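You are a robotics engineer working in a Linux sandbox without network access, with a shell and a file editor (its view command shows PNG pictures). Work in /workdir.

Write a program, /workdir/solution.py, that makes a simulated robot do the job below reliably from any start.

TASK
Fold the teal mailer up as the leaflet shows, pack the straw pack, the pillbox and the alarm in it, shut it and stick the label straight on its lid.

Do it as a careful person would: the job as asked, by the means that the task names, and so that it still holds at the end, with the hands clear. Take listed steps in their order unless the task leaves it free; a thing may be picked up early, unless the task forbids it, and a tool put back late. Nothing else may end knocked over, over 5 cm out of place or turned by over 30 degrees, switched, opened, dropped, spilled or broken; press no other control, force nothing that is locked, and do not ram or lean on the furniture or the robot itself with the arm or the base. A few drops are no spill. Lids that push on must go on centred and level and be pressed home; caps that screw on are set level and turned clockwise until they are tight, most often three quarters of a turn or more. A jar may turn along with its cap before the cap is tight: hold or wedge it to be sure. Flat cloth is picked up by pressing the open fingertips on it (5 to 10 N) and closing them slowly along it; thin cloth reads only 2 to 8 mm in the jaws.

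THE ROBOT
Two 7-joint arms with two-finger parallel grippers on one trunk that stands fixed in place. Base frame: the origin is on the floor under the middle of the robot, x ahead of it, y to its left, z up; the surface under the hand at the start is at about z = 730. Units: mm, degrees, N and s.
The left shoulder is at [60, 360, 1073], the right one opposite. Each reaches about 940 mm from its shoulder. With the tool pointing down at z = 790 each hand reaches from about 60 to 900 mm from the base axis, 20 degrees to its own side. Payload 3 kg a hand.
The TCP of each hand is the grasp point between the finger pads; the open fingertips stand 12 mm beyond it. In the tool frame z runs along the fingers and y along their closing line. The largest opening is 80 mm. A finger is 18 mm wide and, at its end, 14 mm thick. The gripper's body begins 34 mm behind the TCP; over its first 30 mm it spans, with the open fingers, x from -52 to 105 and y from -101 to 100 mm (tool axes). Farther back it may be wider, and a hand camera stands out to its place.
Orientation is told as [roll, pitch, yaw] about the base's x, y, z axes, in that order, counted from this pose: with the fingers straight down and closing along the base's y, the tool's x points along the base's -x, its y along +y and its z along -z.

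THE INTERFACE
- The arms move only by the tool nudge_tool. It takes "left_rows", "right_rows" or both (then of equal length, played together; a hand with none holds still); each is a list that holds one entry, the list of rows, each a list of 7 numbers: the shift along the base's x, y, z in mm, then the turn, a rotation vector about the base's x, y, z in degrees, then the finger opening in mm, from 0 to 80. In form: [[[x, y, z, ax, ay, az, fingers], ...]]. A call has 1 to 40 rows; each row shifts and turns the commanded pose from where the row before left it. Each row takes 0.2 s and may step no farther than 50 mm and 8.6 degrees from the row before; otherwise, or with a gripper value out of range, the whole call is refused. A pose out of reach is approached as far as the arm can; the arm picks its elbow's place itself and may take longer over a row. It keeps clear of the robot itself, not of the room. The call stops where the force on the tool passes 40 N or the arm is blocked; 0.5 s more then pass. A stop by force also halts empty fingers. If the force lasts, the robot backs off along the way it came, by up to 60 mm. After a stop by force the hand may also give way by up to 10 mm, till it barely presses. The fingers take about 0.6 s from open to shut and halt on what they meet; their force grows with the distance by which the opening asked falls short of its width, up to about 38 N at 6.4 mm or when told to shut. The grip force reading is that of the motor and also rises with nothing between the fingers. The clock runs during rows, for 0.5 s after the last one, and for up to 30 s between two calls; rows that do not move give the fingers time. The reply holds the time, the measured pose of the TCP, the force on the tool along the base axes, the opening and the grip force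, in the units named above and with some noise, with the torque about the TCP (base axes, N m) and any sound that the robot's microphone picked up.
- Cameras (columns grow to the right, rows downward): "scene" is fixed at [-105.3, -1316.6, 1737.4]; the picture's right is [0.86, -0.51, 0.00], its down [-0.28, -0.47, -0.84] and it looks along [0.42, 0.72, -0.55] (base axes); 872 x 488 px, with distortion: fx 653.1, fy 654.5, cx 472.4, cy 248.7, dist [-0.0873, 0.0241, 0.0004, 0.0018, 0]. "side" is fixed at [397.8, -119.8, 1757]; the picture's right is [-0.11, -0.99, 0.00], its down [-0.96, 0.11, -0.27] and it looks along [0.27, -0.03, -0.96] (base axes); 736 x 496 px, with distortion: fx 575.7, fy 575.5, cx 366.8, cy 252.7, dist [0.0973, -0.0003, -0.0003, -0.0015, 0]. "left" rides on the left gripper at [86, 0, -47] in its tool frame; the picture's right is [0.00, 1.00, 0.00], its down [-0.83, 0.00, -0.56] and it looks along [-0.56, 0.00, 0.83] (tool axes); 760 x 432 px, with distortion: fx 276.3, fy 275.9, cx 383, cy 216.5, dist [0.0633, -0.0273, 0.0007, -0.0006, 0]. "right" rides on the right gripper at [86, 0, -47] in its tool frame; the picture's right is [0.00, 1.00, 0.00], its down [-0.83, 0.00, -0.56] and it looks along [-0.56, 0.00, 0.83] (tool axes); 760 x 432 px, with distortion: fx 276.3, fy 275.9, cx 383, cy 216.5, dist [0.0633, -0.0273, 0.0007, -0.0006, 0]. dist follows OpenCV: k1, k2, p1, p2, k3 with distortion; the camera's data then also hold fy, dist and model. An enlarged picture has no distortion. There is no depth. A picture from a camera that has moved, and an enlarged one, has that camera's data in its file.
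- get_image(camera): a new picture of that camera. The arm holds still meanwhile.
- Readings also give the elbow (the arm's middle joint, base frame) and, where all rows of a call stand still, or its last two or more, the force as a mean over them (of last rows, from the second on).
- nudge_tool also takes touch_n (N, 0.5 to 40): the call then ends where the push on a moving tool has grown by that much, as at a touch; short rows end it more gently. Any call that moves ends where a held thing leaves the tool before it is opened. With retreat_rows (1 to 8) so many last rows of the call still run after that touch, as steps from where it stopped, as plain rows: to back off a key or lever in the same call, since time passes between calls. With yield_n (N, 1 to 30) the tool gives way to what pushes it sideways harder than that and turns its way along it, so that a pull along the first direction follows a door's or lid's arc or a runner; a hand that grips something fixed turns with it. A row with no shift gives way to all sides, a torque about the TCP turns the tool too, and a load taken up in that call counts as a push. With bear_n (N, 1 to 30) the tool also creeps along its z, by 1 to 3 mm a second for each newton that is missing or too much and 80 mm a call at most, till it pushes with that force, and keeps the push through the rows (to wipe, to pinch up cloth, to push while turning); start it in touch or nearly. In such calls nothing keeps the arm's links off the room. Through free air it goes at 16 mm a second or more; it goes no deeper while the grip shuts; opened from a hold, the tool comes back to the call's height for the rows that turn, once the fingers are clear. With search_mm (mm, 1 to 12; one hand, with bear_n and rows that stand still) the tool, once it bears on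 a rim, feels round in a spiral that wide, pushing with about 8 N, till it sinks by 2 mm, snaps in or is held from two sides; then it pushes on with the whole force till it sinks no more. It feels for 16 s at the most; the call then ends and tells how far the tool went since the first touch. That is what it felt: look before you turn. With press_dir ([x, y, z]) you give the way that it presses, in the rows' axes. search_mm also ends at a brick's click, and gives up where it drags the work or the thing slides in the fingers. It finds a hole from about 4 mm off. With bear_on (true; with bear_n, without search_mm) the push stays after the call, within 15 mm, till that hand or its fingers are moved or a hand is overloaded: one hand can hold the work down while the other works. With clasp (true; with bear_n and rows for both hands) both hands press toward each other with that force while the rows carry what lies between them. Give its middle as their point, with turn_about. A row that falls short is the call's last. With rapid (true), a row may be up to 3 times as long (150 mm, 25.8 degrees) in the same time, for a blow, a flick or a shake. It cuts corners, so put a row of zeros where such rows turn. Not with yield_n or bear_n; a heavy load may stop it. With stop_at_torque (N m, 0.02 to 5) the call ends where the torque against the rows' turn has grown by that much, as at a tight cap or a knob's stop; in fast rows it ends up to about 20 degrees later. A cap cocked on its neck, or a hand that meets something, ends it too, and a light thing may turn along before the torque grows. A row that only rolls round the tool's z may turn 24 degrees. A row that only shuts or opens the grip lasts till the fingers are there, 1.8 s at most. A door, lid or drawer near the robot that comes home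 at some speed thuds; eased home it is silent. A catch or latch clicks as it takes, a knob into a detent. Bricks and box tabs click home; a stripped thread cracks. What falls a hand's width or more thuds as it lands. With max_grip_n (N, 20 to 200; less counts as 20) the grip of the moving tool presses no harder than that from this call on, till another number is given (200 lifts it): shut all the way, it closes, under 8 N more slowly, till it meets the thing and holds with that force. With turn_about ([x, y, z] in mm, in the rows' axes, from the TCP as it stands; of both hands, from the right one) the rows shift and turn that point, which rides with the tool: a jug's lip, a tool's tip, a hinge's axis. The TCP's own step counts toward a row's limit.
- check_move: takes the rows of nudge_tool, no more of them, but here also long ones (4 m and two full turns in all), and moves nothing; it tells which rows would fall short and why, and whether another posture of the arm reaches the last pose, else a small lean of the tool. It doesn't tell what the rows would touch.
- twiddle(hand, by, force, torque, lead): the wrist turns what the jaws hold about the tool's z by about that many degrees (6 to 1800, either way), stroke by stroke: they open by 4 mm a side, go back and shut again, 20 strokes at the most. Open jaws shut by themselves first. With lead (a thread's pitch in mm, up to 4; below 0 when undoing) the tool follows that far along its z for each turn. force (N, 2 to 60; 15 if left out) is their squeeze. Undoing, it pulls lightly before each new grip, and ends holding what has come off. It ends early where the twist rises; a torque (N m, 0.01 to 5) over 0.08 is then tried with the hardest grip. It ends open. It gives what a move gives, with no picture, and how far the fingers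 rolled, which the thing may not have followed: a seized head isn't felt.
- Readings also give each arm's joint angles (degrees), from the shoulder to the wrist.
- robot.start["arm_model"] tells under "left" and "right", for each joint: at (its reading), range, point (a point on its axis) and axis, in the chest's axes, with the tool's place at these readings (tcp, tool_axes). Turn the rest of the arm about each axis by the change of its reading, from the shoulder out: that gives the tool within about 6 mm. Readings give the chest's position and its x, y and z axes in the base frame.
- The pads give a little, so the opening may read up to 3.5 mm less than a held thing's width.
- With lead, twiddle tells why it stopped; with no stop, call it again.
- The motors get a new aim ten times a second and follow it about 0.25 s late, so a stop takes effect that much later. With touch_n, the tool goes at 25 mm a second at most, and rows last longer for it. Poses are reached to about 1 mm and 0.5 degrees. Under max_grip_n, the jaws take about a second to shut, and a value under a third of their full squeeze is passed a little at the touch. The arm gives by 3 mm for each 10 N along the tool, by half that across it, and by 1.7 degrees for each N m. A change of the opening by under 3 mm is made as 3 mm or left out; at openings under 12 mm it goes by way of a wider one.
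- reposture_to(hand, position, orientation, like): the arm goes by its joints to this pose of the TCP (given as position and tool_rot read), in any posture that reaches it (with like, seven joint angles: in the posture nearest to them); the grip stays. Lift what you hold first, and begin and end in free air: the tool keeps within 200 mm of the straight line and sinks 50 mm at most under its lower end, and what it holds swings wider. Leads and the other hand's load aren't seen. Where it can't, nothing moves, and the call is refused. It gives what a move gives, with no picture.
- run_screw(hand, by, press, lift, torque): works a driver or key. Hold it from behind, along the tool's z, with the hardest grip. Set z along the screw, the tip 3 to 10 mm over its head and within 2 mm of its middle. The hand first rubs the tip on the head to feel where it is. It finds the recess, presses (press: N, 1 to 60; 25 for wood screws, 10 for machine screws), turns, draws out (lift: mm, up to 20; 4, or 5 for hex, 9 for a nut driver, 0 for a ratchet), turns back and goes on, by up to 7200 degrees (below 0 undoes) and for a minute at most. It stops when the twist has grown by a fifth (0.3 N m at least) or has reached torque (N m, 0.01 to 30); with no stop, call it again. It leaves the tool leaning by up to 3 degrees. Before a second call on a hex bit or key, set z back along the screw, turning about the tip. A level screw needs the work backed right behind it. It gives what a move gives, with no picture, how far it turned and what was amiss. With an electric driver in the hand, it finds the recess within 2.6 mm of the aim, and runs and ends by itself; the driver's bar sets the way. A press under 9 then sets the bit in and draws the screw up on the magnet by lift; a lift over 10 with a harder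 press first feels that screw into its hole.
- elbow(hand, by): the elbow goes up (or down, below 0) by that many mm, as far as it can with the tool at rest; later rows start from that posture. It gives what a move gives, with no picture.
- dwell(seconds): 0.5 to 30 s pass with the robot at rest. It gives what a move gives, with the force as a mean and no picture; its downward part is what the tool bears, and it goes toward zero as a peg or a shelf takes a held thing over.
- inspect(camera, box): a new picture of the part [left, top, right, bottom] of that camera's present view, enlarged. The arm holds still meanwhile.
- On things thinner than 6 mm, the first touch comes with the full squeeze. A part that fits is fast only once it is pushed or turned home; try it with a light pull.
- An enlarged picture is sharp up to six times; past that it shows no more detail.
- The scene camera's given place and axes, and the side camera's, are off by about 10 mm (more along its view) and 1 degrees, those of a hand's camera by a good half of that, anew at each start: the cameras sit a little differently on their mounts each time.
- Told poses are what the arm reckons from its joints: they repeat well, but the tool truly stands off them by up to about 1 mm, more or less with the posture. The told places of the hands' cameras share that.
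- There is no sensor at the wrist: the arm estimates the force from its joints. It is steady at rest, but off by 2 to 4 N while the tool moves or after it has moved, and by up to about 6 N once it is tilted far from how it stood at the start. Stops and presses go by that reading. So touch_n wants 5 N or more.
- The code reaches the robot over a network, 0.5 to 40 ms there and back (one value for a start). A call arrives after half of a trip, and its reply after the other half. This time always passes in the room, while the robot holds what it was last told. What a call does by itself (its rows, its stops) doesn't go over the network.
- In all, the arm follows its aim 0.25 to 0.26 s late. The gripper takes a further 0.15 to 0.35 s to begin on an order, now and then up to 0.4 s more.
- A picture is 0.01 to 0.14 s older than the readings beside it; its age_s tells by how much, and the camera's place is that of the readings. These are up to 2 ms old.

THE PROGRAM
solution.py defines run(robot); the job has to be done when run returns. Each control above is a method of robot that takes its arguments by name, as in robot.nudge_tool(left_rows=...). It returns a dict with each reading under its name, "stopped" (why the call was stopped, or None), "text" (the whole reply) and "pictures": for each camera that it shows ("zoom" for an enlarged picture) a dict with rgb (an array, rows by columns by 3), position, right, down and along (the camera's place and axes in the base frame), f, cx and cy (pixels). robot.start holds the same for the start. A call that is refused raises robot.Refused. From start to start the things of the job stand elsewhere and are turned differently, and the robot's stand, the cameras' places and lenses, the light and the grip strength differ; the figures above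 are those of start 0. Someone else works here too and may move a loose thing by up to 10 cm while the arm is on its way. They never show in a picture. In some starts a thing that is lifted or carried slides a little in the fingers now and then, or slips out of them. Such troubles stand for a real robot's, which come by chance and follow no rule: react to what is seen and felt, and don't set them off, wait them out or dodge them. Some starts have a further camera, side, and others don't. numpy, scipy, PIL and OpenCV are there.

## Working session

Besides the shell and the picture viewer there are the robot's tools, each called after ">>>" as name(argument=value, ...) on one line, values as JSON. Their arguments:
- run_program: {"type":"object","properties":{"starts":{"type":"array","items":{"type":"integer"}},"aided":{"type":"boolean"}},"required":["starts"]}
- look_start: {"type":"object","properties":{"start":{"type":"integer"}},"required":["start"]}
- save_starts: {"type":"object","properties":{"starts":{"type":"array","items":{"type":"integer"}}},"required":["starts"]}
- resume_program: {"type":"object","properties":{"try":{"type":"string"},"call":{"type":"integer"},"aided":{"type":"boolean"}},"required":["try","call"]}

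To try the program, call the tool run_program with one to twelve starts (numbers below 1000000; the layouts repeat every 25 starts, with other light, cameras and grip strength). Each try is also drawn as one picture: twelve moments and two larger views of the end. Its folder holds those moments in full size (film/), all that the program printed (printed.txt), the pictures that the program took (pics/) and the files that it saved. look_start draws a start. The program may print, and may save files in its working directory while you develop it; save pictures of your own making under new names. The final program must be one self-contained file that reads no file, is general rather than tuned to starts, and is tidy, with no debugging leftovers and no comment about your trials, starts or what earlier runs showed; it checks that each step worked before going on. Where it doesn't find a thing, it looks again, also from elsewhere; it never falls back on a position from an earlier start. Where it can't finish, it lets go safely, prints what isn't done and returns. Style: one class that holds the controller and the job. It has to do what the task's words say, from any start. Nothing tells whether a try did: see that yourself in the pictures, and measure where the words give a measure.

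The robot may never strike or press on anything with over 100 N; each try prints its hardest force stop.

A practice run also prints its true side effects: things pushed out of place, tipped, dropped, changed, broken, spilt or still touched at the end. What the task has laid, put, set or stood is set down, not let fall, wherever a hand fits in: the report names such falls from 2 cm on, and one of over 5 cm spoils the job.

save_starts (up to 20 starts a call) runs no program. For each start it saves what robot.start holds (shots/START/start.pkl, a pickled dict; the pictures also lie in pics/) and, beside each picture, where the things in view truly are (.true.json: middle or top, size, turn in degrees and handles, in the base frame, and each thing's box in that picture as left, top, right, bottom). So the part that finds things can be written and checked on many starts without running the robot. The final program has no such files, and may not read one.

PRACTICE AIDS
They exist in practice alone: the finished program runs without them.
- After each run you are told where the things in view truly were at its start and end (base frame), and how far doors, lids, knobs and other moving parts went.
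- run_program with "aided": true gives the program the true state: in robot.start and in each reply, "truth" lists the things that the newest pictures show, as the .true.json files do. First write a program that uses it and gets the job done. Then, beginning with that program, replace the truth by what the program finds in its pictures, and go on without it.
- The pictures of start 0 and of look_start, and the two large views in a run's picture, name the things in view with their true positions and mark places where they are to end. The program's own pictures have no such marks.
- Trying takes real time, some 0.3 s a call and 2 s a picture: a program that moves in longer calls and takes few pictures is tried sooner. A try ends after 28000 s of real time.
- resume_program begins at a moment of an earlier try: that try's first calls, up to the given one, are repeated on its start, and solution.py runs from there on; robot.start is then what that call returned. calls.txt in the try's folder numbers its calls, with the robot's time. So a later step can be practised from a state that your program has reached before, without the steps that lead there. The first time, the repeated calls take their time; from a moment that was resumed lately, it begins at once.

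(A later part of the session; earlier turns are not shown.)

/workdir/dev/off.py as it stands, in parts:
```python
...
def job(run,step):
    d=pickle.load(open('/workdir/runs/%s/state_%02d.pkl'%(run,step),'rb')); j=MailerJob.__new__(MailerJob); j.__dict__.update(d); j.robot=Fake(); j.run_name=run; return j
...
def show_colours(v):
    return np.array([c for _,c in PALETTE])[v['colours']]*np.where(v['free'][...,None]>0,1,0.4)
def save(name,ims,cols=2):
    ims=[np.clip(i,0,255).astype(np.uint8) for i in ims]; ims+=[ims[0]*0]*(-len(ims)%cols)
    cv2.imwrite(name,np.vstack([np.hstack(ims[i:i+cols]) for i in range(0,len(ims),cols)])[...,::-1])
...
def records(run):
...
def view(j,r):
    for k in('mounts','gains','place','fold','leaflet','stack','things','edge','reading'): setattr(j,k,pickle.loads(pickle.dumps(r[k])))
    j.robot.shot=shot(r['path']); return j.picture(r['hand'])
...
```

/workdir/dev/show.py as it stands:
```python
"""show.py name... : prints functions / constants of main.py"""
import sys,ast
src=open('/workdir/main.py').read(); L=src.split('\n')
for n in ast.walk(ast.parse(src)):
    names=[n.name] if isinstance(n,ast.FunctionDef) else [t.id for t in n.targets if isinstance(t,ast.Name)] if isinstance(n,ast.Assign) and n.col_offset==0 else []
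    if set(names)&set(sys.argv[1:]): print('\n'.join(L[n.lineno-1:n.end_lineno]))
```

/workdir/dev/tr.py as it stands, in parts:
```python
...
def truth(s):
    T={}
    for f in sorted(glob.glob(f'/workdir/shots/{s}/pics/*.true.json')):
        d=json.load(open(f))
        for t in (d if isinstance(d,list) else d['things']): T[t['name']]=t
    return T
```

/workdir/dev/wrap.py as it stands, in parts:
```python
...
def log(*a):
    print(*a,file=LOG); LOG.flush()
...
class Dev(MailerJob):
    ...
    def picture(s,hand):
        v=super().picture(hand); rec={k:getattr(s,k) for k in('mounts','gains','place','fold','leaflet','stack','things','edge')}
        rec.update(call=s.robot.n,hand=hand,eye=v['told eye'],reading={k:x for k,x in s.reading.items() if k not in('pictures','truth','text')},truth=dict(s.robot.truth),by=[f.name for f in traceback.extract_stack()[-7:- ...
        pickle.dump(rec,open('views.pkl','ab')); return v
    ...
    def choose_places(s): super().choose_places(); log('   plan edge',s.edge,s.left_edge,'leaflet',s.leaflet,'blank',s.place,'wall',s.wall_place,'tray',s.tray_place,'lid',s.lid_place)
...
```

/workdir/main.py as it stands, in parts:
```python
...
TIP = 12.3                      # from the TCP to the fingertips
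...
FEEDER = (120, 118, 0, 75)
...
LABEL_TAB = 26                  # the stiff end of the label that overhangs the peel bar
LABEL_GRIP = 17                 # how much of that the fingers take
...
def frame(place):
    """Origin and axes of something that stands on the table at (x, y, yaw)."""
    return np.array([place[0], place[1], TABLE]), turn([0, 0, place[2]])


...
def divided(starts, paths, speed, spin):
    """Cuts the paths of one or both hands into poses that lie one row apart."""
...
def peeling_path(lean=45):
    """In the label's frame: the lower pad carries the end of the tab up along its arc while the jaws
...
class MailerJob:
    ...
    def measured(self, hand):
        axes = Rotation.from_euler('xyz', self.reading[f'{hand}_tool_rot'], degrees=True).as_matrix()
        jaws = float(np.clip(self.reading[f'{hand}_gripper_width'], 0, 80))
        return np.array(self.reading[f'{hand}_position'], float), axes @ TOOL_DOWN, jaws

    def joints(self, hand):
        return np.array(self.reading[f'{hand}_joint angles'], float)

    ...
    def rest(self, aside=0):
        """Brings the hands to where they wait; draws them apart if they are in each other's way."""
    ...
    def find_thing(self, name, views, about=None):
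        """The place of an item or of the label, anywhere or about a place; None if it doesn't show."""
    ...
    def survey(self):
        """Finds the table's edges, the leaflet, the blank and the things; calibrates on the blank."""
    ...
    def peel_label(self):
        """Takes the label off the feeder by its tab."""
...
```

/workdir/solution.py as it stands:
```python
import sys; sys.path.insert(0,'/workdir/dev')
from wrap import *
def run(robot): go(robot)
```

```bash
cd /workdir; cat src/e_move.py
```

```text
class MailerJob:
    """The controller of both arms, and the job that it does."""

    def __init__(self, robot):
        self.robot = robot
        self.reading = robot.start
        self.arms = {hand: arm_model(robot.start, hand) for hand in HANDS}
        self.aim = {hand: self.measured(hand) for hand in HANDS}
        self.holder = None              # the hand that holds the mailer in place
        self.carrier = None             # the hand that carries an item or the label
        self.load = None                # the item that was picked up last: name, grip and width
        self.pinching = {}              # the hands that have card in their fingers, and where they took it
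        self.clicked = self.interrupted = False
        self.felt = {}                  # the height that each hand reads when it touches the table
        self.mounts = {hand: np.zeros(6) for hand in HANDS}
        self.gains = {}
        self.views = []                 # the newest views of the mailer
        self.place = None               # the mailer's x, y and yaw
        self.fold = {name: 0.0 for name in PANELS if name != 'floor'}
        self.bent = set()               # the creases that are no longer known to be flat
        self.edge = self.left_edge = self.leaflet = None
        self.things = {}                # the places of the label and of the items still to be packed
        self.fixtures = None            # points on the leaflet and the feeder
        self.wall_place = self.tray_place = self.lid_place = None
        self.stack = CARD               # the height of what is packed

    # ------------------------------------------------------------------------ moving

    def measured(self, hand):
        axes = Rotation.from_euler('xyz', self.reading[f'{hand}_tool_rot'], degrees=True).as_matrix()
        jaws = float(np.clip(self.reading[f'{hand}_gripper_width'], 0, 80))
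        return np.array(self.reading[f'{hand}_position'], float), axes @ TOOL_DOWN, jaws

    def joints(self, hand):
        return np.array(self.reading[f'{hand}_joint angles'], float)

    def settle(self, *hands):
        """Counts the next moves from where the hands are measured to be."""
        for hand in hands:
            self.aim[hand] = gripping(self.measured(hand), self.aim[hand][2])

    def play(self, steps, **options):
        """Sends one call; gives the reason if it was stopped or fell short."""
        rows = {hand: [] for hand in steps[0]}
        for step in steps:
            for hand, (tcp, axes, jaws) in step.items():
                start, start_axes, _ = self.aim[hand]
                rows[hand].append([float(value) for value in (*tcp - start, *turn_between(start_axes, axes), jaws)])
            self.aim.update(step)
        self.reading = self.robot.nudge_tool(**{f'{hand}_rows': [rows[hand]] for hand in rows}, **options)
        self.clicked |= 'click' in self.reading['text']
        reason = self.reading['stopped'] or next((key for key in self.reading if 'out of reach' in key), None)
        if reason:
            self.settle(*rows)
        return reason

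    def move(self, paths, speed=40, spin=8, **options):
        """Takes one or both hands along their paths; raises if something is in the way."""
        steps, resumed = divided(self.aim, paths, speed, spin), 0
        while steps:
            sent, steps = steps[:40], steps[40:]
            reason = self.play(sent, **options)
            if not reason:
                continue
            offsets = [max(np.linalg.norm(tcp - self.aim[hand][0])
                           + 2 * np.linalg.norm(turn_between(axes, self.aim[hand][1]))
                           for hand, (tcp, axes, _) in step.items()) for step in sent]
            reached = int(np.argmin(offsets))
            if 'out of reach' in reason and offsets[-1] < 12:
                continue
            harmless = any(words in reason for words in ('near the other arm', 'left the tool'))
            if resumed == 3 or not harmless or any(map(self.lost_card, self.pinching)):
                raise RuntimeError(reason)
            resumed += 1
            steps = sent[min(reached + 1, len(sent) - 1):] + steps
            steps = divided(self.aim, {hand: [step[hand] for step in steps] for hand in paths}, speed + 1, 8.5)

    def feel(self, hand, poses, speed=4, spin=8, **options):
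        """A short move that may well end early, at a touch; tells whether it did."""
        return bool(self.play(divided(self.aim, {hand: poses}, speed, spin), **options))

    def work(self, side, poses, speed=30, spin=8, **options):
        """Takes the hand of one side through poses in the mailer's frame."""
        self.move({SIDES[side]: posed(self.place, poses, side)}, speed, spin, **options)

    def strokes(self, side, path, *names):
        for name in names:
            self.work(side, *path[name])

    def shift(self, hand, height, speed=25):
        self.move({hand: [lifted(self.aim[hand], height)]}, speed)

    def set_jaws(self, hand, jaws):
        self.move({hand: [gripping(self.aim[hand], jaws)] * 4})

    def wait(self, seconds):
        self.reading = self.robot.dwell(seconds=seconds)

    def bear(self, hand, force, rows=6, keep=False):
        """Presses straight down with a force, and keeps that up afterward if asked to."""
        for _ in range(3):
            stopped = self.play([{hand: self.aim[hand]}] * rows, bear_n=force, bear_on=keep,
                                press_dir=[0.0, 0.0, -1.0])
            self.settle(hand)
            if not stopped:
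                self.aim[hand] = lifted(self.aim[hand], -GIVE * force)
                return

    def press(self, side, touch, force, keep=False):
        """Comes down to the pose in which the hand touches something, and presses on that."""
        self.work(side, [lifted(touch, 14)], 25)
        self.settle(SIDES[side])
        self.work(side, [lifted(touch, 4)], 4)
        self.feel(SIDES[side], posed(self.place, [lifted(touch, -2.2)], side), 1.3)
        self.bear(SIDES[side], force, keep=keep)

    def touch_table(self, *hands):
        """Sets fingertips lightly on the table, and counts their heights from it as it is felt."""
        for _ in range(2):
            if not self.play(divided(self.aim, {hand: [tip_at(self.aim[hand], -2.6)] for hand in hands}, 0.7, 8)):
                break
        for hand in hands:
            felt = self.measured(hand)[0][2] - TABLE - TIP
            if felt > 1.7:
                raise RuntimeError('the fingertips came down on something')
            self.felt[hand] = felt if felt > -1.3 else 0.3          # nothing is felt beyond the table's edge
            self.aim[hand] = lifted(self.aim[hand], -self.felt[hand])

    def trim_heights(self):
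        """Makes up for most of what the hands are measured to stand over or under their aims."""
        for hand in HANDS:
            error = self.measured(hand)[0][2] - self.felt[hand] - self.aim[hand][0][2]
            self.aim[hand] = lifted(self.aim[hand], 0.6 * error)

    def posture_costs(self, hand, postures, path):
        """Follows a path from each of some postures: what that costs, and the arm's balls on the way."""
        arm = self.arms[hand]
        passed = follow(arm, postures, path)
        balls = arm_balls(arm, passed)
        points = np.vstack([self.fixtures[::3], mailer_points(self.place, self.fold, ('lid', 'tuck flap'))])
        forearm = balls[:, :, FOREARM]
        apart = cdist(forearm.reshape(-1, 3), points).min(1).reshape(forearm.shape[:3])
        clear = (np.minimum(apart, forearm[..., 2] - TABLE) - BALL_RADII[FOREARM]).min((0, 2))
        elbows = (balls[:, :, 0] - arm['points'][0]) * [1, -arm['sign'], 1]
        costs = (8 * shortfall(joint_room(arm, passed).min(0), 12) + 4 * shortfall(clear, 30)
                 + 3 * shortfall(passed[..., 5].min(0), 8) + 0.1 * np.abs(passed[..., 4]).max(0)
                 + 0.5 * shortfall(elbows[..., 1].min(0), -130) + 0.1 * shortfall(elbows[..., 2].min(0), 150)
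                 + 0.05 * np.abs(passed[-1, :, 2]))
        return costs, balls

    def reposture(self, hand, goal, posture):
        """Goes to a pose by the joints; tells whether the arm found a way."""
        turned = Rotation.from_matrix(goal[1] @ TOOL_DOWN).as_euler('xyz', degrees=True)
        try:
            self.reading = self.robot.reposture_to(hand=hand, position=goal[0].tolist(),
                                                   orientation=turned.tolist(), like=posture.tolist())
        except self.robot.Refused:
            return False
        self.settle(hand)
        return True

    def swing_elbow(self, hand, chain, now, best):
        goal, numbers = self.aim[hand], np.linspace(now, best, (abs(best - now) + 5) // 6 + 1)[1:]
        return all(self.reposture(hand, goal, chain[round(number)]) for number in numbers)

    def unwind(self, hand):
        """Stands the upper arm upright and turns it half round if the shoulder has wound itself up."""
        chain, now = elbow_swings(self.arms[hand], self.joints(hand))
        upright = np.abs(chain[:, 1]).argmin()
        swivel, tilt, twist, *rest = chain[upright]
        if abs(twist) > 100 and self.swing_elbow(hand, chain, now, upright):
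            half = 180 * np.sign(twist)
            self.reposture(hand, self.aim[hand], np.r_[swivel + half, -tilt, twist - half, rest])

    def arrange(self, paths):
        """Swings the elbows to where both arms can follow their paths, clear of each other."""
        if not self.carrier:
            self.move({hand: [(np.maximum(tcp, [ELBOW_ROOM, -np.inf, 0]), axes, jaws)]
                       for hand, (tcp, axes, jaws) in self.aim.items()})
            for hand in HANDS:
                self.unwind(hand)
        steps = divided(self.aim, paths, 60, 20)
        swings = [elbow_swings(self.arms[hand], self.joints(hand)) for hand in HANDS]
        costs, balls = [], []
        for hand, (chain, now) in zip(HANDS, swings):
            cost, passed = self.posture_costs(hand, chain, [step[hand] for step in steps])
            costs.append(cost + 4 * (np.arange(len(chain)) != now))
            balls.append(passed)
        gaps = np.min([arm_gap(left[:, None], right) for left, right in zip(*balls)], 0)
        total = crowding(gaps) + costs[0][:, None] + costs[1]
        for hand, (chain, now), best in zip(HANDS, swings, np.unravel_index(total.argmin(), total.shape)):
            self.swing_elbow(hand, chain, now, best)

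    def jump(self, hand, path):
        """Goes by the joints to a path's first pose, in the posture that suits the path best."""
        arm, other = self.arms[hand], HANDS[hand == 'left']
        postures = postures_for(arm, *path[0][:2], self.joints(hand), 200)
        if len(postures):
            costs, balls = self.posture_costs(hand, postures, path)
            costs += crowding(arm_gap(balls, arm_balls(self.arms[other], self.joints(other))).min(0))
            costs += 0.1 * np.abs(postures - self.joints(hand))[:, :5].sum(1)
            if any(self.reposture(hand, path[0], posture) for posture in postures[costs.argsort()[:24:4]]):
                return
        raise RuntimeError(f'the {hand} arm finds no way there')

    def over(self, start):
        """The pose straight above one, in which the hand is clear of all of the mailer."""
        return overhead(start, max(60, mailer_points(self.place, self.fold)[:, 2].max() - TABLE + 32))

    def way_out(self, hand, start):
        """The poses by which a hand rises clear of the mailer, drawing off toward its own side."""
        return [lifted(start, 45), moved(self.over(lifted(start, 45)), (0, -50 * self.arms[hand]['sign'], 0))]

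    def begin(self, side, path, grasps):
        """From rest: brings the other hand over its grasp on the mailer, both arms well arranged."""
        worker, self.holder = SIDES[side], SIDES[-side]
        rest, poses = self.rests(rest=ASIDE)[worker], posed(self.place, poses_of(path), side)
        poses = [self.over(poses[0]), *poses, self.over(poses[-1]), rest]
        grasps = posed(self.place, grasps, -side)
        way_in = self.way_out(self.holder, lifted(grasps[0], 15))[::-1]
        self.arrange({worker: [rest] * (len(grasps) + 2) + poses + [rest] * 2,
                      self.holder: way_in + grasps + grasps[-1:] * len(poses) + way_in[::-1]})
        self.move({worker: [rest] * 2, self.holder: way_in}, 35)

    def begin_holding(self, side, path, hold):
        """Holds the mailer down with the other hand, and brings this one to the start of its path."""
        touch, force = HOLDS[hold]
        self.begin(side, path, [touch])
        self.press(-side, touch, force, keep=True)
        self.approach(side, path)

    def begin_clamping(self, side, path, *grasps):
        """The same with the front wall in the other hand, which may go on to further poses later."""
        self.begin(side, path, [gripping(grasps[0], 44), *grasps])
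        self.work(-side, [gripping(grasps[0], 44)], 15)
        self.pinch(self.holder)
        self.approach(side, path)

    def approach(self, side, path):
        poses, speed, spin = path['approach']
        self.move({SIDES[side]: [self.over(*posed(self.place, poses[:1], side))]}, 35)
        self.work(side, poses, speed, spin)

    def travel(self, hand, goal, speed=30):
        """Goes to a pose, no higher over the table than the mailer and the fixtures require."""
        around = np.vstack([self.fixtures, mailer_points(self.place, self.fold)])
        for height in (45, 90, 135, 190, TRAVEL + 20):
            path = [overhead(self.aim[hand], height), overhead(goal, height)]
            passed = [step[hand] for step in divided({hand: path[0]}, {hand: path}, 20, 8)]
            ends = box_gap(LOADED_BOXES, [self.aim[hand], goal], around)
            if box_gap(LOADED_BOXES, passed, around) > min(18, ends - 2):
                break
        self.move({hand: path + [goal]}, speed)

    def way_round(self, hand, goal):
        """If a hand is or will be turned far: poses high up that turn it the way its wrist has room for."""
        ends = overhead(self.aim[hand]), overhead(goal)
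        first, last = (heading(hand, axes) for _, axes, _ in ends)
        if max(abs(first), abs(last)) < 110:
            return []
        spot = np.r_[560, self.rests(rest=ASIDE)[hand][0][1:]]
        return min((winding(*ends, spot, last - first - full) for full in (0, 360 * np.sign(last - first))),
                   key=lambda way: self.posture_costs(hand, self.joints(hand)[None], way + [goal])[0][0])

    def prepare(self, hand, goal):
        """Gets an arm ready to travel to a pose: places its elbow, and turns its wrist if that goes far."""
        way = self.way_round(hand, goal)
        if not self.carrier:
            path = way + [overhead(goal), goal]
            self.arrange({other: path if other == hand else [self.aim[other]] * len(path) for other in HANDS})
        self.move({hand: way}, 25)

    def rests(self, aside=0, place=None, rest=REST):
        """Where the hands wait and look from: either side of the mailer, or moved aside from there."""
        x, y, _ = self.place if place is None else place
        station = (np.clip(x, 440, 650) + aside, y, -90)
        return {hand: posed(station, [lifted(rest, abs(aside))], side)[0] for side, hand in SIDES.items()}

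    def pinch(self, hand):
        self.set_jaws(hand, 0)
        self.pinching[hand] = self.aim[hand]
        if self.lost_card(hand):
            raise RuntimeError('the card is not in the fingers')

    def lost_card(self, hand):
        return self.aim[hand][2] == 0 and self.measured(hand)[2] < CARD / 2

    def unpinch(self, hand):
        """Lets go of the card; the hand that holds the mailer sets that down first."""
        if hand in self.pinching:
            taken = self.pinching.pop(hand)
            if hand == self.holder and not self.lost_card(hand):
                self.feel(hand, [taken], 6, 3)
            self.set_jaws(hand, min(80, self.measured(hand)[2] + 33))
            self.move({hand: [withdrawn(self.aim[hand], 45)]}, 15)

    def rise(self):
        """Takes both hands up clear of the mailer, the one that holds that last."""
        for hand in sorted(HANDS, key=lambda hand: hand == self.holder):
            self.unpinch(hand)
            if hand == self.holder:
                self.move({hand: self.way_out(hand, self.aim[hand])}, 30)
            elif self.over(self.aim[hand])[0][2] > self.aim[hand][0][2] + 20:
                self.move({hand: [self.over(self.aim[hand])]}, 30)
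            if self.holder not in (None, hand):
                self.move({hand: [self.rests(rest=ASIDE)[hand]]})
        self.holder = None

    def rest(self, aside=0):
        """Brings the hands to where they wait; draws them apart if they are in each other's way."""
        for _ in range(4):
            with suppress(RuntimeError):
                self.rise()
                for hand, rest in self.rests(aside).items():
                    self.move({hand: self.way_round(hand, rest)}, 25)
                self.move({hand: [gripping(rest, 0 if hand == self.carrier else 80)]
                           for hand, rest in self.rests(aside).items()})
                self.settle(*HANDS)
                return
            for hand in sorted(HANDS, key=lambda hand: hand == self.holder):
                self.feel(hand, [moved(self.aim[hand], (0, -45 * self.arms[hand]['sign'], 40))], 12)
        raise RuntimeError('the hands cannot be drawn back')
```

```bash
cd /workdir; sed -n 499,510p runs/087_start19/calls.txt | cut -c1-900; ls runs/087_start19 runs/087_start19/pics | tail -40; ls runs/087_start209/pics | sed -n 1,30p
```

```text
499 1109.8 s get_image
500 1113.4 s nudge_tool
501 1113.5 s get_image
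502 1118.5 s reposture_to
503 1120.4 s nudge_tool
504 1122.3 s nudge_tool
505 1125.8 s nudge_tool
506 1129.0 s nudge_tool
507 1129.0 s get_image
508 1129.2 s get_image
509 1133.1 s nudge_tool
510 1133.1 s get_image
550_left.json
550_left.png
551_right.json
551_right.png
553_right.json
553_right.png
559_left.json
559_left.png
560_right.json
560_right.png
562_right.json
562_right.png
566_left.json
566_left.png
567_right.json
567_right.png
569_left.json
569_left.png
570_right.json
570_right.png
573_left.json
573_left.png
574_right.json
574_right.png
576_left.json
576_left.png
577_right.json
577_right.png
582_left.json
582_left.png
583_right.json
583_right.png
586_left.json
586_left.png
587_right.json
587_right.png
590_left.json
590_left.png
591_right.json
591_right.png
000_left.json
000_left.png
000_right.json
000_right.png
000_scene.json
000_scene.png
000_side.json
000_side.png
003_left.json
003_left.png
004_right.json
004_right.png
006_left.json
006_left.png
007_right.json
007_right.png
010_left.json
010_left.png
011_right.json
011_right.png
013_left.json
013_left.png
014_right.json
014_right.png
017_left.json
017_left.png
018_right.json
018_right.png
022_left.json
022_left.png
```

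```bash
cd /workdir; cat src/f_see.py
```

```text
    # ------------------------------------------------------------------------ seeing

    def picture(self, hand):
        """A new view from a hand's camera, its colours balanced on the table's."""
        shot = self.robot.get_image(camera=hand)['pictures'][hand]
        rgb = shot['rgb'].astype(np.float32)
        if hand not in self.gains:
            card = (rgb[..., 1] - rgb[..., 0] > 0.2 * (rgb[..., 1] + rgb[..., 0] + 10)).astype(np.uint8)
            card = cv2.morphologyEx(card, cv2.MORPH_OPEN, np.ones((21, 21)))
            around = cv2.dilate(card, np.ones((35, 35))) > cv2.dilate(card, np.ones((13, 13)))
            if around.sum() > 2000:
                colour = np.median(rgb[around], 0)
                self.gains[hand] = (COLOURS['table'] / colour).astype(np.float32)
        rgb *= self.gains.get(hand, 1)
        green = rgb[..., 1] - rgb[..., 0]
        teal = cv2.GaussianBlur(green - 0.14 * (rgb[..., 1] + rgb[..., 0]), (0, 0), 0.8) > 1.5
        view = {'hand': hand, 'rgb': rgb, 'green': green, 'teal': teal.astype(np.uint8),
                'colours': name_colours(rgb), 'free': np.ones(teal.shape, np.uint8),
                'told eye': np.array(shot['position']),
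                'told axes': np.array([shot['right'], shot['down'], shot['along']]),
                'focal': np.array([shot['f'], shot.get('fy', shot['f'])]),
                'centre': np.array([shot['cx'], shot['cy']]), 'dist': shot.get('dist', np.zeros(5))}
        view = aim_view(view, self.mounts[hand])
        hide(view, self.robot_solids(hand) + ([] if self.leaflet is None else [placed(self.leaflet, LEAFLET)]))
        return view

    def robot_solids(self, viewer):
        """The parts of the robot that may show in the picture from a hand."""
        solids = []
        for hand in HANDS:
            tcp, axes, jaws = self.measured(hand)
            parts = [finger_corners(jaws, 1), finger_corners(jaws, -1)]
            if hand != viewer:
                parts += [np.where(CUBE > 0, high, low) for low, high in HAND_BOXES[1:]]
                corners = np.vstack([np.eye(3), -np.eye(3), 0.58 * CUBE])
                balls = arm_balls(self.arms[hand], self.joints(hand))
                solids += [ball + 1.2 * radius * corners for ball, radius in zip(balls, BALL_RADII)]
            solids += [tcp + part @ axes.T for part in parts]
        return solids

    def search_mailer(self, views, places, hinges):
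        """Roughly fits the place, from several guesses, and some hinges to the teal in the views."""
        votes = [cv2.resize((2.0 * view['teal'] - 1).astype(np.float32) * view['free'], None,
                            fx=0.5, fy=0.5, interpolation=cv2.INTER_AREA) for view in views]
        expected = np.array([self.fold[name] for name in hinges])

        def score(values):
            frames = panel_frames(values[:3], {**self.fold, **dict(zip(hinges, values[3:]))})
            teal = sum(overlap(vote, [project(view, face) for face in mailer_faces(view, frames)], 0.5)
                       for view, vote in zip(views, votes))
            return teal - 0.5 * np.abs(values[3:] - expected).sum()

        found = [climb(lambda place: score(np.r_[place, expected]), place, (16, 16, 8), 1)
                 for place in places]
        values = np.r_[max(found, key=lambda pair: pair[1])[0], expected]
        for _ in range(2):
            for name, move in zip(hinges, np.eye(len(values))[3:]):
                angles = (values @ move, *range(-105 if name == 'lid' else 0, 136, 15))
                values = max((values + move * (angle - values @ move) for angle in angles), key=score)
            values, _ = climb(score, values, [4, 4, 2] + [8] * len(hinges), 1)
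        self.place = values[:3]
        self.fold.update(zip(hinges, values[3:]))

    def fit_mailer(self, views, calibrate=False):
        """Fits the model's outline to the views; gives the share of it that they bear out."""
        hinges = sorted(self.bent)
        prior = np.r_[self.place, [self.fold[name] for name in hinges]]
        spread = np.r_[20, 20, 10, np.full(len(hinges), 4.0)]
        values = prior.copy()
        if calibrate:
            values = np.r_[values, self.mounts['left'], self.mounts['right']]
            prior, spread = np.r_[prior, np.zeros(12)], np.r_[spread, np.tile([0.7, 0.7, 0.7, 5, 5, 11], 2)]

        def state(values):
            mounts = dict(zip(HANDS, values[-12:].reshape(2, 6))) if calibrate else self.mounts
            frames = panel_frames(values[:3], {**self.fold, **dict(zip(hinges, values[3:]))})
            return mounts, frames, [aim_view(view, mounts[view['hand']]) for view in views]

        def misses(values):
            _, frames, aimed = state(values)
            return np.concatenate([np.zeros(0)] + [
                np.sum((project(view, points @ frames[name][1].T + frames[name][0]) - seen) * normals, 1)
                for view, (found, _) in zip(aimed, edges) for name, points, normals, seen in found])

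        for reach in (16, 12, 8, 8, 5, 3, 3, 3) if calibrate else (8, 5, 3, 3, 3):
            _, frames, aimed = state(values)
            edges = [mailer_edges(view, frames, reach) for view in aimed]
            values, miss, doubt = refine(misses, values, prior, spread, reach * 0.6)
        self.mounts = state(values)[0]
        self.place = np.r_[values[:2], wrap(values[2])]
        self.fold.update(zip(hinges, values[3:]))
        self.doubt = doubt[:3]
        self.rms = np.median(np.abs(miss))
        return (np.abs(miss) < 1.5).sum() / max(80, sum(expected for _, expected in edges))

    def plan_view(self, views, z, maps):
        """The maps of the views, laid on a level plane over PLAN and averaged; NaN where unseen."""
        total, weight = 0, 0
        for view, image in zip(views, maps):
            pixels = project(view, np.dstack([PLAN, np.full(PLAN.shape[:2], z)]))
            free = sample(view['free'].astype(np.float32), pixels) > 0.99
            total, weight = total + sample(image.astype(np.float32), pixels) * free, weight + free
        return np.where(weight > 0, total / np.maximum(weight, 1), np.nan)

    def find_blank(self, views):
        """Finds the flat blank anywhere on the table."""
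        teal = (self.plan_view(views, TABLE, [view['teal'] for view in views]) > 0.5).astype(np.uint8)
        depth = cv2.distanceTransform(cv2.morphologyEx(teal, cv2.MORPH_CLOSE, np.ones((3, 3))), cv2.DIST_L2, 5)
        middle = PLAN[np.unravel_index(depth.argmax(), depth.shape)]
        self.search_mailer(views, [(*placed((*middle, yaw), (0, -20)), yaw) for yaw in range(0, 360, 30)], [])

    def find_edges(self, views):
        """The x of the table's near edge and the y of its left one, or None: the floor is greyer."""
        def last_rise(strip):
            levels = np.ma.median(np.ma.masked_invalid(strip), 1).filled(np.nan)
            levels[np.isfinite(strip).sum(1) < 15] = np.nan
            rises = np.nan_to_num(np.convolve(levels, [1, 1, 1, 1, 0, -1, -1, -1, -1], 'valid') / 4)
            peaks = np.flatnonzero((rises > 0.055) & (rises == cv2.dilate(rises, np.ones(11)).ravel()))
            return (peaks[-1] + 4) * PLAN_STEP if len(peaks) else None

        warmths = [np.log((view['rgb'][..., 0] + 5) / (view['rgb'][..., 2] + 5)) for view in views]
        bare = [{**view, 'free': view['free'] * cv2.erode(np.uint8(warmth > 0.05), np.ones((5, 5)))}
                for view, warmth in zip(views, warmths)]
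        warmth = self.plan_view(bare, TABLE, warmths)
        xs, ys = PLAN[:, 0, 0], PLAN[0, :, 1]
        front = last_rise(warmth[xs < 560][:, np.abs(ys) < 400])
        if front is None:
            return None, None
        left = last_rise(warmth[np.abs(xs - xs[0] - front - 190) < 170][:, ys > 300].T[::-1])
        return xs[0] + front, left and ys[-1] - left

    def find_leaflet(self, views):
        """The leaflet stands at the back: white and teal, with bare table before it and beside it."""
        votes = [colour_votes(view, 'white teal green', 'grey black') for view in views]
        bare = [colour_votes(view, 'table', 'teal') for view in views]
        before = at_height(rectangle(440, 24) - (0, 14), 0)

        def score(place):
            if not 400 < place[0] - self.edge < 580:
                return -np.inf
            return (covered(views, votes, placed(place, LEAFLET * [1, 0.3, 0.3]))
                    + covered(views, bare, placed(place, before)))

        return max((climb(score, (self.edge + 490, y, -90), (32, 32, 8), 3) for y in (-200, 0, 200)),
                   key=lambda found: found[1])[0]

    def find_thing(self, name, views, about=None):
        """The place of an item or of the label, anywhere or about a place; None if it doesn't show."""
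        size, colours, marks, surround = THINGS[name]
        own, marked, around, table = (
            np.nan_to_num(self.plan_view(views, TABLE + size[3], [coloured(view, names) for view in views]))
            for names in (colours, marks, surround, 'table teal'))
        on_table = (cv2.blur(table, (75, 75)) > 0.15) & (PLAN[..., 0] > self.edge)
        if about is not None:
            on_table &= np.linalg.norm(PLAN - about[:2], axis=-1) < 130
        best, place = 0.25, None
        for yaw in range(0, 180, 15):
            inner = plan_patch(*size[:2], yaw)
            ring = plan_patch(size[0] + 44, size[1] + 44, yaw) - plan_patch(size[0] + 14, size[1] + 14, yaw)
            score = cv2.filter2D(own, -1, inner / inner.sum()) * cv2.filter2D(around, -1, ring / ring.sum())
            score *= on_table & (cv2.filter2D(marked, -1, inner / inner.sum()) > 0.06)
            if score.max() > best:
                best, place = score.max(), (*PLAN[np.unravel_index(score.argmax(), score.shape)], yaw)
        if place is None:
            return None
        place, _ = fit_solid(views, colours, lambda place: placed(place, block_corners(size)), place, (8, 8, 8))
        if name != 'label':
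            return place
        dark, turned = max((filled(views, f'{surround} white',
                                   placed(feeder_of(place - [0, 0, turned]), block_corners(FEEDER))), turned)
                           for turned in (0, 180))
        return place - [0, 0, turned] if dark > 0.6 else None

    def find_held(self, colours, views, hand, corners):
        """How far a thing in the jaws has slid along the tool's x and z and turned about its y."""
        tcp, axes, _ = self.measured(hand)

        def corners_at(slide):
            return tcp + (corners @ turn([0, slide[2], 0]).T + [slide[0], 0, slide[1]]) @ axes.T

        slide, share = fit_solid(views, colours, corners_at, (0, 0, 0), (6, 3, 4))
        return slide if share > 0.42 else None

    def find_ear(self, ear):
        """The angle of an ear, by its brown top edge in the newest view from its side."""
        view = next(view for view in self.views if ear.startswith(view['hand']))
        brown = cv2.GaussianBlur(np.clip(view['rgb'][..., 0] / (view['rgb'][..., 1] + 5), 0, 0.9), (0, 0), 0.7)
        panel = PANELS[ear]
        top = panel['normals'][:, 1] * np.sign(panel['rim'][:, 1]) > 0.5
        points, beyond = at_height(panel['rim'][top], HALF), at_height(panel['normals'][top], 0)

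        def score(angle):
            shift, axes = panel_frames(self.place, {**self.fold, ear: angle})[ear]
            pixels, normals = unit_normals(view, points @ axes.T + shift, np.cross(UP, beyond) @ axes.T, beyond @ axes.T)
            across = sample(brown, pixels[:, None] + np.arange(-6, 7)[:, None] * normals[:, None])
            ridges = across[:, 4:-4] - np.maximum(across[:, :-8], across[:, 8:])
            return np.maximum(ridges, 0).mean(0).max()

        angle = max(range(20, 141, 4), key=score)
        self.bent.discard(ear)
        self.fold[ear] = angle if score(angle) > 0.06 else min(self.fold[ear], 0.0)
        return self.fold[ear]

    def overview(self, x):
        """Four views from high over the table."""
        self.move({hand: [overhead(self.aim[hand], 400)] for hand in HANDS})
        views = []
        for lean in (22, -3):
            self.move({hand: [pose((x, -200 * side, TABLE + 400), tool(180, lean, 0), 0)]
                       for side, hand in SIDES.items()})
            views += [self.picture(hand) for hand in HANDS]
        return views

    def survey(self):
        """Finds the table's edges, the leaflet, the blank and the things; calibrates on the blank."""
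        for x in (430, 500, 380):
            views = self.overview(x)
            self.edge, _ = self.find_edges(views)
            if self.edge is None:
                continue
            self.leaflet = self.find_leaflet(views)
            for view in views:
                hide(view, [placed(self.leaflet, LEAFLET)])
            self.find_blank(views)
            middle = placed(self.place, (0, 78))
            for over in (pose((130, 0, TRAVEL), tool(0), 0), pose((160, -30, TRAVEL), tool(45, 10, -135), 0)):
                self.move({hand: posed((min(middle[0], 680), middle[1], -90), [over], side)
                           for side, hand in SIDES.items()})
                views += [self.picture(hand) for hand in HANDS]
            if self.fit_mailer(views, calibrate=True) < 0.5:
                self.mounts = {hand: np.zeros(6) for hand in HANDS}
                continue
            views = [aim_view(view, self.mounts[view['hand']]) for view in views]
            self.edge, self.left_edge = self.find_edges(views[:4])
            self.things = {name: self.find_thing(name, views) for name in THINGS}
            if self.edge is not None and all(place is not None for place in self.things.values()):
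                self.left_edge = self.left_edge or max(self.item_points(name)[:, 1].max() for name in ITEMS) + 30
                self.leaflet = self.find_leaflet(views)
                self.fixtures = np.vstack([leaflet_points(self.leaflet),
                                           block_points(feeder_of(self.things['label']), FEEDER)])
                return
        raise RuntimeError('not everything was found')

    def search(self, name):
        """Looks all over the table for a thing that is no longer where it was; tells whether it shows."""
        self.rest()
        for x in (430, 520):
            place = self.find_thing(name, self.overview(x))
            found = place is not None and self.off_mailer(place)
            if found:
                self.things[name] = place
                break
        self.rest()
        return found

    def locate(self, name):
        if not self.search(name):
            raise RuntimeError(f'the {name} is not in sight')

    def look(self, expected=()):
        """From rest: finds the mailer, the angles of some creases whatever they are, and moved items."""
        self.fold.update(expected)
        self.bent.update(expected)
        place, fold = self.place, dict(self.fold)
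        for aside in (0, 70, -40):
            self.rest(aside)
            views = [self.picture(hand) for hand in HANDS]
            guesses = [place] + [place + (*70 * np.array(cos_sin(way)), 0) for way in range(0, 360, 60) if aside]
            self.search_mailer(views, guesses, list(expected))
            if self.fit_mailer(views) > 0.45:
                break
            self.place, self.fold = place, dict(fold)
        else:
            raise RuntimeError('the mailer does not look as it should')
        for name in self.loose_items():
            if filled(views, 'table', placed(self.things[name], block_corners(THINGS[name][0]))) > 0.6:
                seen = self.find_thing(name, views, self.things[name])
                if seen is not None and self.off_mailer(seen):
                    self.things[name] = seen
        self.views = views

    def loose_items(self):
        return [name for name in ITEMS if name in self.things]

    def off_mailer(self, place):
        """Whether a place lies outside the walls, as far as these stand."""
        return (self.fold['back wall'] < 45
                or distance_outside(placed(self.place, rectangle(190, 110)), [place[:2]])[0] > 0)
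```

```bash
cd /workdir; ls runs/087_start209/pics | grep png | sed -n 14,26p; cat dev/tile.py; cat dev/off.py; python dev/show.py THINGS COLOURS name_colours coloured colour_votes fit_solid filled covered
```

```text
018_right.png
022_left.png
024_left.png
030_left.png
031_right.png
033_left.png
034_right.png
040_left.png
042_left.png
047_left.png
048_right.png
051_left.png
052_right.png
import sys,cv2,numpy as np,os
# tile.py out cols width files...
out=sys.argv[1]; cols=int(sys.argv[2]); w=int(sys.argv[3]); fs=sys.argv[4:]
ims=[]
for f in fs:
    im=cv2.imread(f); h=int(im.shape[0]*w/im.shape[1]); im=cv2.resize(im,(w,h),interpolation=cv2.INTER_AREA)
    cv2.putText(im,os.path.basename(f)[:-4],(3,14),0,0.5,(0,0,255),1); ims.append(im)
rows=[]
for i in range(0,len(ims),cols):
    r=ims[i:i+cols]; H=max(a.shape[0] for a in r)
    R=np.zeros((H,w*cols,3),np.uint8)
    for j,a in enumerate(r): R[:a.shape[0],j*w:(j+1)*w]=a
    rows.append(R)
cv2.imwrite(out,np.vstack(rows))
"""Offline views from a run's pictures."""
import sys,pickle,json,glob,os,numpy as np,cv2
sys.path.insert(0,'/workdir')
import main; from main import *
np.set_printoptions(precision=1,suppress=True,linewidth=220)
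class Fake:
    Refused=ValueError
    def get_image(s,camera): return {'pictures':{camera:s.shot}}
def job(run,step):
    d=pickle.load(open('/workdir/runs/%s/state_%02d.pkl'%(run,step),'rb')); j=MailerJob.__new__(MailerJob); j.__dict__.update(d); j.robot=Fake(); j.run_name=run; return j
def shot(path):
    d=json.load(open(path[:-4]+'.json')); d['rgb']=cv2.imread(path)[...,::-1].copy(); return d
def view_old(j,n,jaws=80):
    p=glob.glob('/workdir/runs/%s/pics/%03d_*.png'%(j.run_name,n))[0]; hand=p.split('_')[-1][:-4]; s=shot(p); j.robot.shot=s
    A=np.array([s['right'],s['down'],s['along']]); C=np.array([[0,1,0],[-.829,0,-.559],[-.559,0,.829]]); ax=Rotation.from_matrix(A.T@C).as_matrix(); tcp=np.array(s['position'])-ax@[86,0,-47]
    j.robot_solids=lambda viewer:[tcp+finger_corners(jaws,sg)@ax.T for sg in (1,-1)]
    j.measured=lambda h:(tcp,ax,jaws)
    return j.picture(hand)
def show_colours(v):
    return np.array([c for _,c in PALETTE])[v['colours']]*np.where(v['free'][...,None]>0,1,0.4)
def save(name,ims,cols=2):
    ims=[np.clip(i,0,255).astype(np.uint8) for i in ims]; ims+=[ims[0]*0]*(-len(ims)%cols)
    cv2.imwrite(name,np.vstack([np.hstack(ims[i:i+cols]) for i in range(0,len(ims),cols)])[...,::-1])
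def draw(im,v,corners,col=(255,0,255)):
    cv2.polylines(im,[np.round(hull(project(v,corners))*8).astype(np.int32)],True,col,1,cv2.LINE_AA,3); return im
def records(run):
    f=open('/workdir/runs/%s/views.pkl'%run,'rb'); out=[]
    while True:
        try: out.append(pickle.load(f))
        except EOFError: break
    pics=sorted(p for p in glob.glob('/workdir/runs/%s/pics/*.png'%run) if not p.split('/')[-1].startswith('000') and p.endswith(('left.png','right.png')))
    eyes=[(p,np.array(json.load(open(p[:-4]+'.json'))['position'])) for p in pics]; k=0
    for r in out:
        while np.abs(eyes[k][1]-r['eye']).max()>.06: k+=1
        r['path']=eyes[k][0]; k+=1
    return out
def view(j,r):
    for k in('mounts','gains','place','fold','leaflet','stack','things','edge','reading'): setattr(j,k,pickle.loads(pickle.dumps(r[k])))
    j.robot.shot=shot(r['path']); return j.picture(r['hand'])
def true_fold(r): return {n[12:]:t['now'] for n,t in r['truth'].items() if 'now' in t and n.startswith('teal mailer ')}
def crop(im,v,place,size=260,scale=2):
    c=project(v,placed(place,[[0,10,30]]))[0].astype(int); im=np.pad(im,((size,size),(size,size),(0,0))); h=size//2
    return cv2.resize(im[c[1]+size-h:c[1]+size+h,c[0]+size-h:c[0]+size+h],None,fx=scale,fy=scale,interpolation=cv2.INTER_CUBIC)
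COLOURS = {'table': (140, 125, 97), 'pink': (165, 100, 120), 'red': (125, 40, 35),
           'orange': (150, 75, 32), 'yellow': (150, 120, 28), 'green': (45, 95, 48),
           'teal': (40, 88, 86), 'blue': (40, 63, 112), 'violet': (78, 45, 108),
           'grey': (80, 80, 77), 'white': (180, 177, 166), 'black': (42, 44, 46), 'shade': (38, 34, 26)}
THINGS = {'straw pack': ((130, 36, 0, 16), 'pink white', 'pink', 'table teal'),
          'pillbox': ((119, 32, 16, 16), 'red orange yellow green blue violet white', 'blue violet', 'table teal'),
          'alarm': ((62, 40, 9, 15), 'grey black red white', 'red pink', 'table teal'),
          'label': ((55, 80, 75, 75), 'white', 'white', 'grey black shade')}
def name_colours(rgb):
    """For each pixel, the number of the nearest in PALETTE; hue counts more than brightness."""
    def features(colours):
        logs = np.log(colours + 10)
        return logs - 0.72 * logs.mean(-1, keepdims=True)

    known = features(np.array([colour for _, colour in PALETTE], np.float32))
    seen = features(cv2.GaussianBlur(rgb, (0, 0), 0.7))
    return np.argmax(seen @ known.T - (known ** 2).sum(1) / 2, -1).astype(np.uint8)
def coloured(view, names):
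    return np.array([name in names.split() for name, _ in PALETTE])[view['colours']]
def colour_votes(view, wanted, tolerated='grey'):
    """+1 where a view shows the wanted colours, 0 where tolerated ones or the robot, else -1."""
    return np.float32(np.where(coloured(view, wanted), 1, coloured(view, tolerated) - 1)) * view['free']
def covered(views, votes, corners):
    """The sum of the views' votes within the outline of a solid."""
    return sum(overlap(vote, [hull(project(view, corners))]) for view, vote in zip(views, votes))
def filled(views, colours, corners):
    """The share of a solid's visible outline that shows certain colours."""
    shown = covered(views, [coloured(view, colours) * view['free'] for view in views], corners)
    return shown / max(150, covered(views, [view['free'] for view in views], corners))
def fit_solid(views, colours, corners_at, start, steps):
    """Finds the values for which a solid's outline covers certain colours best; and their share."""
    votes = [colour_votes(view, colours) for view in views]
    values, _ = climb(lambda values: covered(views, votes, corners_at(values)), start, steps, 5)
    return values, filled(views, colours, corners_at(values))
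```

```bash
cd /workdir/dev; export OMP_NUM_THREADS=1 OPENBLAS_NUM_THREADS=1; cat > t_p.py <<'E'
from off import *
R=records('087_start209'); j=job('087_start209',1)
ims=[]
for r in R:
    if r['path'].endswith(('022_left.png','024_left.png')):
        v=view(j,r); print(r['path'],r['by'],j.gains,j.find_thing('pillbox',[v],j.things['pillbox']))
        ims+=[v['rgb'],show_colours(v)]
save('/tmp/a.png',ims)
E
python t_p.py
```

```text
/workdir/runs/087_start209/pics/022_left.png ['attempt', 'attempt', 'act', 'park', 'pick_up', 'reach_for'] {'left': array([1., 1., 1.], dtype=float32), 'right': array([1. , 0.9, 1. ], dtype=float32)} [471. 439.  46.]
/workdir/runs/087_start209/pics/024_left.png ['attempt', 'attempt', 'act', 'park', 'pick_up', 'reach_for'] {'left': array([1., 1., 1.], dtype=float32), 'right': array([1. , 0.9, 1. ], dtype=float32)} None
```

View /tmp/a.png

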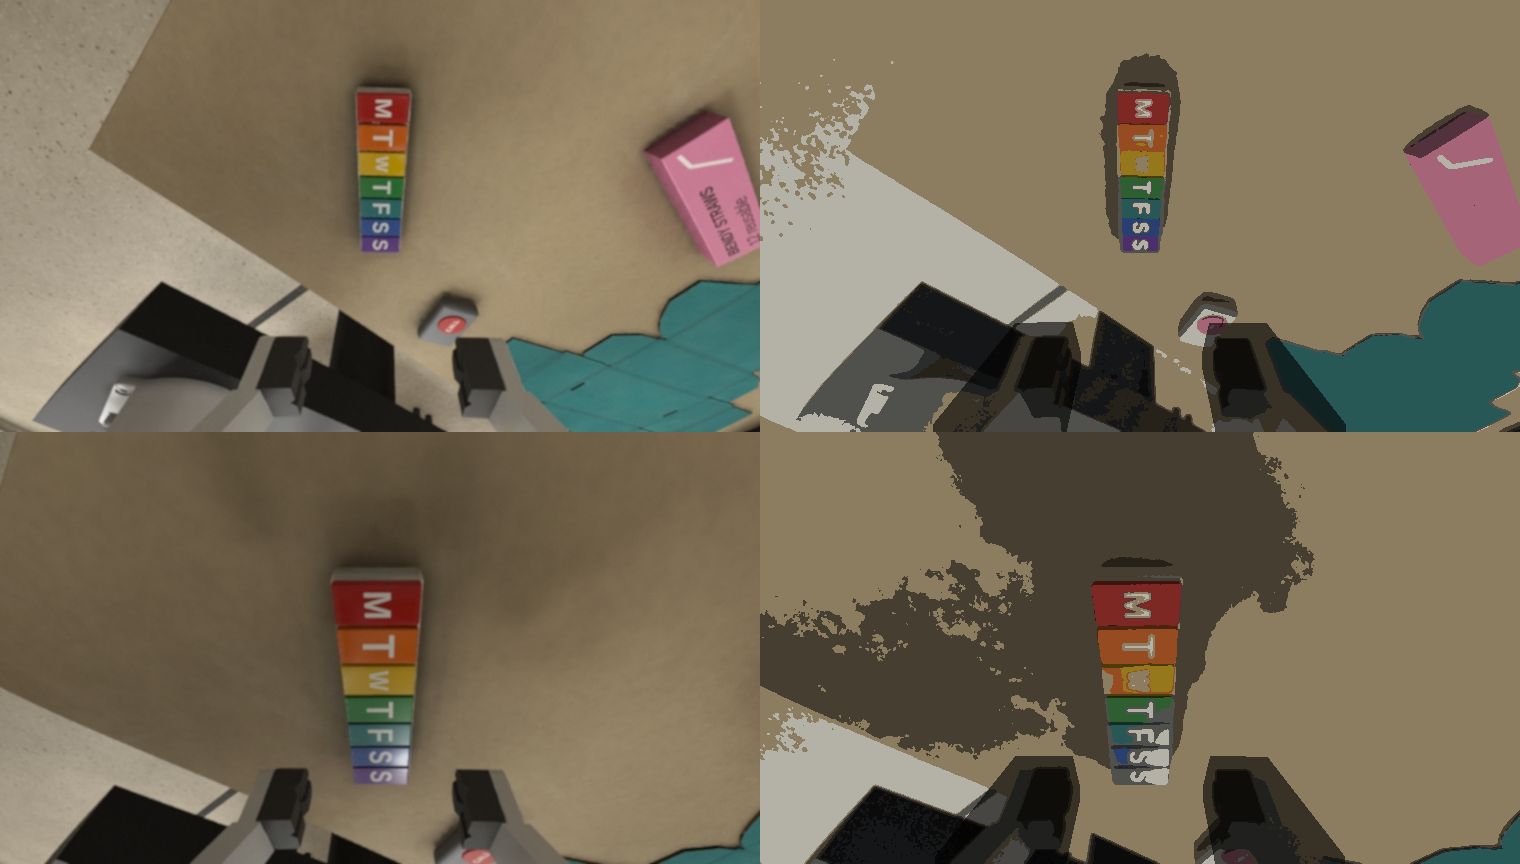

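```bash
cd /workdir/dev; export OMP_NUM_THREADS=1 OPENBLAS_NUM_THREADS=1; cat > t_p.py <<'E'
from off import *
R=records('087_start19')
for r in R:
    if r['call']<5 or 495<r['call']<512: print(r['call'],r['path'][-14:],r['truth'].get('label'),r['reading']['right_joint angles'])
print(R[-1]['truth'].get('label feeder'))
P=peeling_path()
a={'right':P['enter'][0][-1]}
for i,s in enumerate(divided(a,{'right':P['pinch'][0]},2,8)): print(i+1,s['right'][0],s['right'][2])
print(FEEDER,LABEL_TAB,LABEL_GRIP,TIP)
E
python t_p.py | cut -c1-420; ls ../runs/087_start19/ ../runs/087_start19/film; python show.py feeder_of pose tool
```

```text
3 s/003_left.png {'name': 'label', 'centre': [548.0, -455.0, 805.0], 'size': [55.0, 80.0, 0.0], 'yaw': -95.0, 'tilt': 0, 'foot_top_z': [805.0, 806.0]} [9.7, -13.9, 9.0, 120.8, 8.4, 93.9, 17.1]
4 /004_right.png {'name': 'label', 'centre': [548.0, -455.0, 805.0], 'size': [55.0, 80.0, 0.0], 'yaw': -95.0, 'tilt': 0, 'foot_top_z': [805.0, 806.0]} [9.7, -13.9, 9.0, 120.8, 8.4, 93.9, 17.1]
498 s/550_left.png {'name': 'label', 'centre': [548.0, -455.0, 805.0], 'size': [55.0, 80.0, 0.0], 'yaw': -95.0, 'tilt': 0, 'foot_top_z': [805.0, 806.0]} [-26.2, -15.8, 46.9, 143.9, 32.1, 47.1, -92.3]
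499 /551_right.png {'name': 'label', 'centre': [548.0, -455.0, 805.0], 'size': [55.0, 80.0, 0.0], 'yaw': -95.0, 'tilt': 0, 'foot_top_z': [805.0, 806.0]} [-26.2, -15.8, 46.9, 143.9, 32.1, 47.1, -92.3]
501 /553_right.png {'name': 'label', 'centre': [548.0, -455.0, 805.0], 'size': [55.0, 80.0, 0.0], 'yaw': -95.0, 'tilt': 0, 'foot_top_z': [805.0, 806.0]} [-42.8, -2.5, 31.1, 144.2, 2.3, 38.3, -99.3]
507 s/559_left.png {'name': 'label', 'centre': [438.0, -172.0, 945.0], 'size': [55.0, 80.0, 0.0], 'yaw': -92.0, 'tilt': 91, 'foot_top_z': [902.0, 987.0]} [-74.0, 71.3, 102.3, 139.5, -63.2, 72.8, -24.6]
508 /560_right.png {'name': 'label', 'centre': [438.0, -172.0, 945.0], 'size': [55.0, 80.0, 0.0], 'yaw': -92.0, 'tilt': 91, 'foot_top_z': [902.0, 987.0]} [-74.0, 71.3, 102.3, 139.5, -63.2, 72.8, -24.6]
510 /562_right.png {'name': 'label', 'centre': [509.0, -456.0, 885.0], 'size': [55.0, 80.0, 0.0], 'yaw': -94.0, 'tilt': 90, 'foot_top_z': [841.0, 929.0]} [-100.7, 72.6, 96.1, 137.7, -73.8, 81.4, -49.7]
{'name': 'label feeder', 'centre': [589.0, -458.0, 767.0], 'size': [120.0, 118.0, 75.0], 'yaw': -96.0, 'tilt': 0, 'foot_top_z': [730.0, 805.0]}
1 [ -0.  -21.8  83.5] 42
2 [ -0.  -21.8  85.5] 42
3 [ -0.  -21.8  87.5] 42
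4 [ -0.  -22.9  88.4] 30
5 [ -0.  -24.1  89.2] 30
6 [ -0.  -25.2  90. ] 30
7 [ -0.  -26.9  90.1] 13
8 [ -0.  -28.6  90.3] 13
9 [ -0.  -29.1  91.1] 0
10 [ -0.  -29.1  91.1] 0
11 [ -0.  -29.1  91.1] 0
12 [ -0.  -29.1  91.1] 0
13 [ -0.  -29.1  91.1] 0
14 [ -0.  -29.1  91.1] 0
(120, 118, 0, 75) 26 17 12.3
../runs/087_start19/:
calls.txt
film
film.png
log.txt
pics
printed.txt
solution.py
state_00.pkl
state_01.pkl
state_02.pkl
state_03.pkl
state_04.pkl
state_05.pkl
state_06.pkl
state_07.pkl
state_08.pkl
state_09.pkl
state_10.pkl
state_11.pkl
state_12.pkl
state_13.pkl
state_14.pkl
state_15.pkl
state_16.pkl
state_17.pkl
state_18.pkl
views.pkl

../runs/087_start19/film:
00_0s.png
01_70s.png
02_94s.png
03_137s.png
04_203s.png
05_287s.png
06_362s.png
07_511s.png
08_710s.png
09_932s.png
10_1037s.png
11_1184s.png
def feeder_of(label):
    """The feeder's place for a label's, whose tab points along its -Y."""
    return np.r_[placed(label, (0, LABEL_AHEAD)), label[2]]
def tool(camera, lean=0.0, toward=0.0):
    """Tool axes by headings: the camera's side of the hand, and where the hand leans."""
    cos, sin = cos_sin(toward)
    return turn([-lean * sin, lean * cos, 0]) @ turn([0, 0, camera - 180]) @ TOOL_DOWN
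def pose(point, axes, jaws, on=(0, 0, TIP)):
    """The pose that puts a point on the tool, by default the tip, at a point."""
    return np.array(point, float) - axes @ on, axes, jaws
```

```bash
cd /workdir; cat > dev/x_peel.py <<'E'
from wrap import *
class X(Dev):
    def play(s,steps,**k):
        r=super().play(steps,**k)
        if getattr(s,'verbose',0):
            t=s.robot.truth['label']; o,M=frame((*s.L['centre'][:2],s.L['yaw'])); tcp,ax,g=s.measured('right')
            log('  c',s.robot.n,'t',s.reading['t'],'tcp',(tcp-o)@M,'aim',(s.aim['right'][0]-o)@M,'g',g,s.reading['right_grasp_force'],'F',np.array(s.reading['right_wrist_force'])@M,'q',s.joints('right').round())
        return r
    def run(j):
        j.survey(); j.choose_places(); j.L=dict(j.robot.truth['label']); j.rest()
        j.verbose=1
        try: j.peel_label()
        except RuntimeError as e: log('ERR',str(e)[:80])
        j.picture('left'); log(j.robot.truth['label'])
E
printf "import sys; sys.path.insert(0,'/workdir/dev')\nfrom x_peel import *\ndef run(robot): go(robot,0,1,None,X)\n" > solution.py
```

```text
(no output)
```

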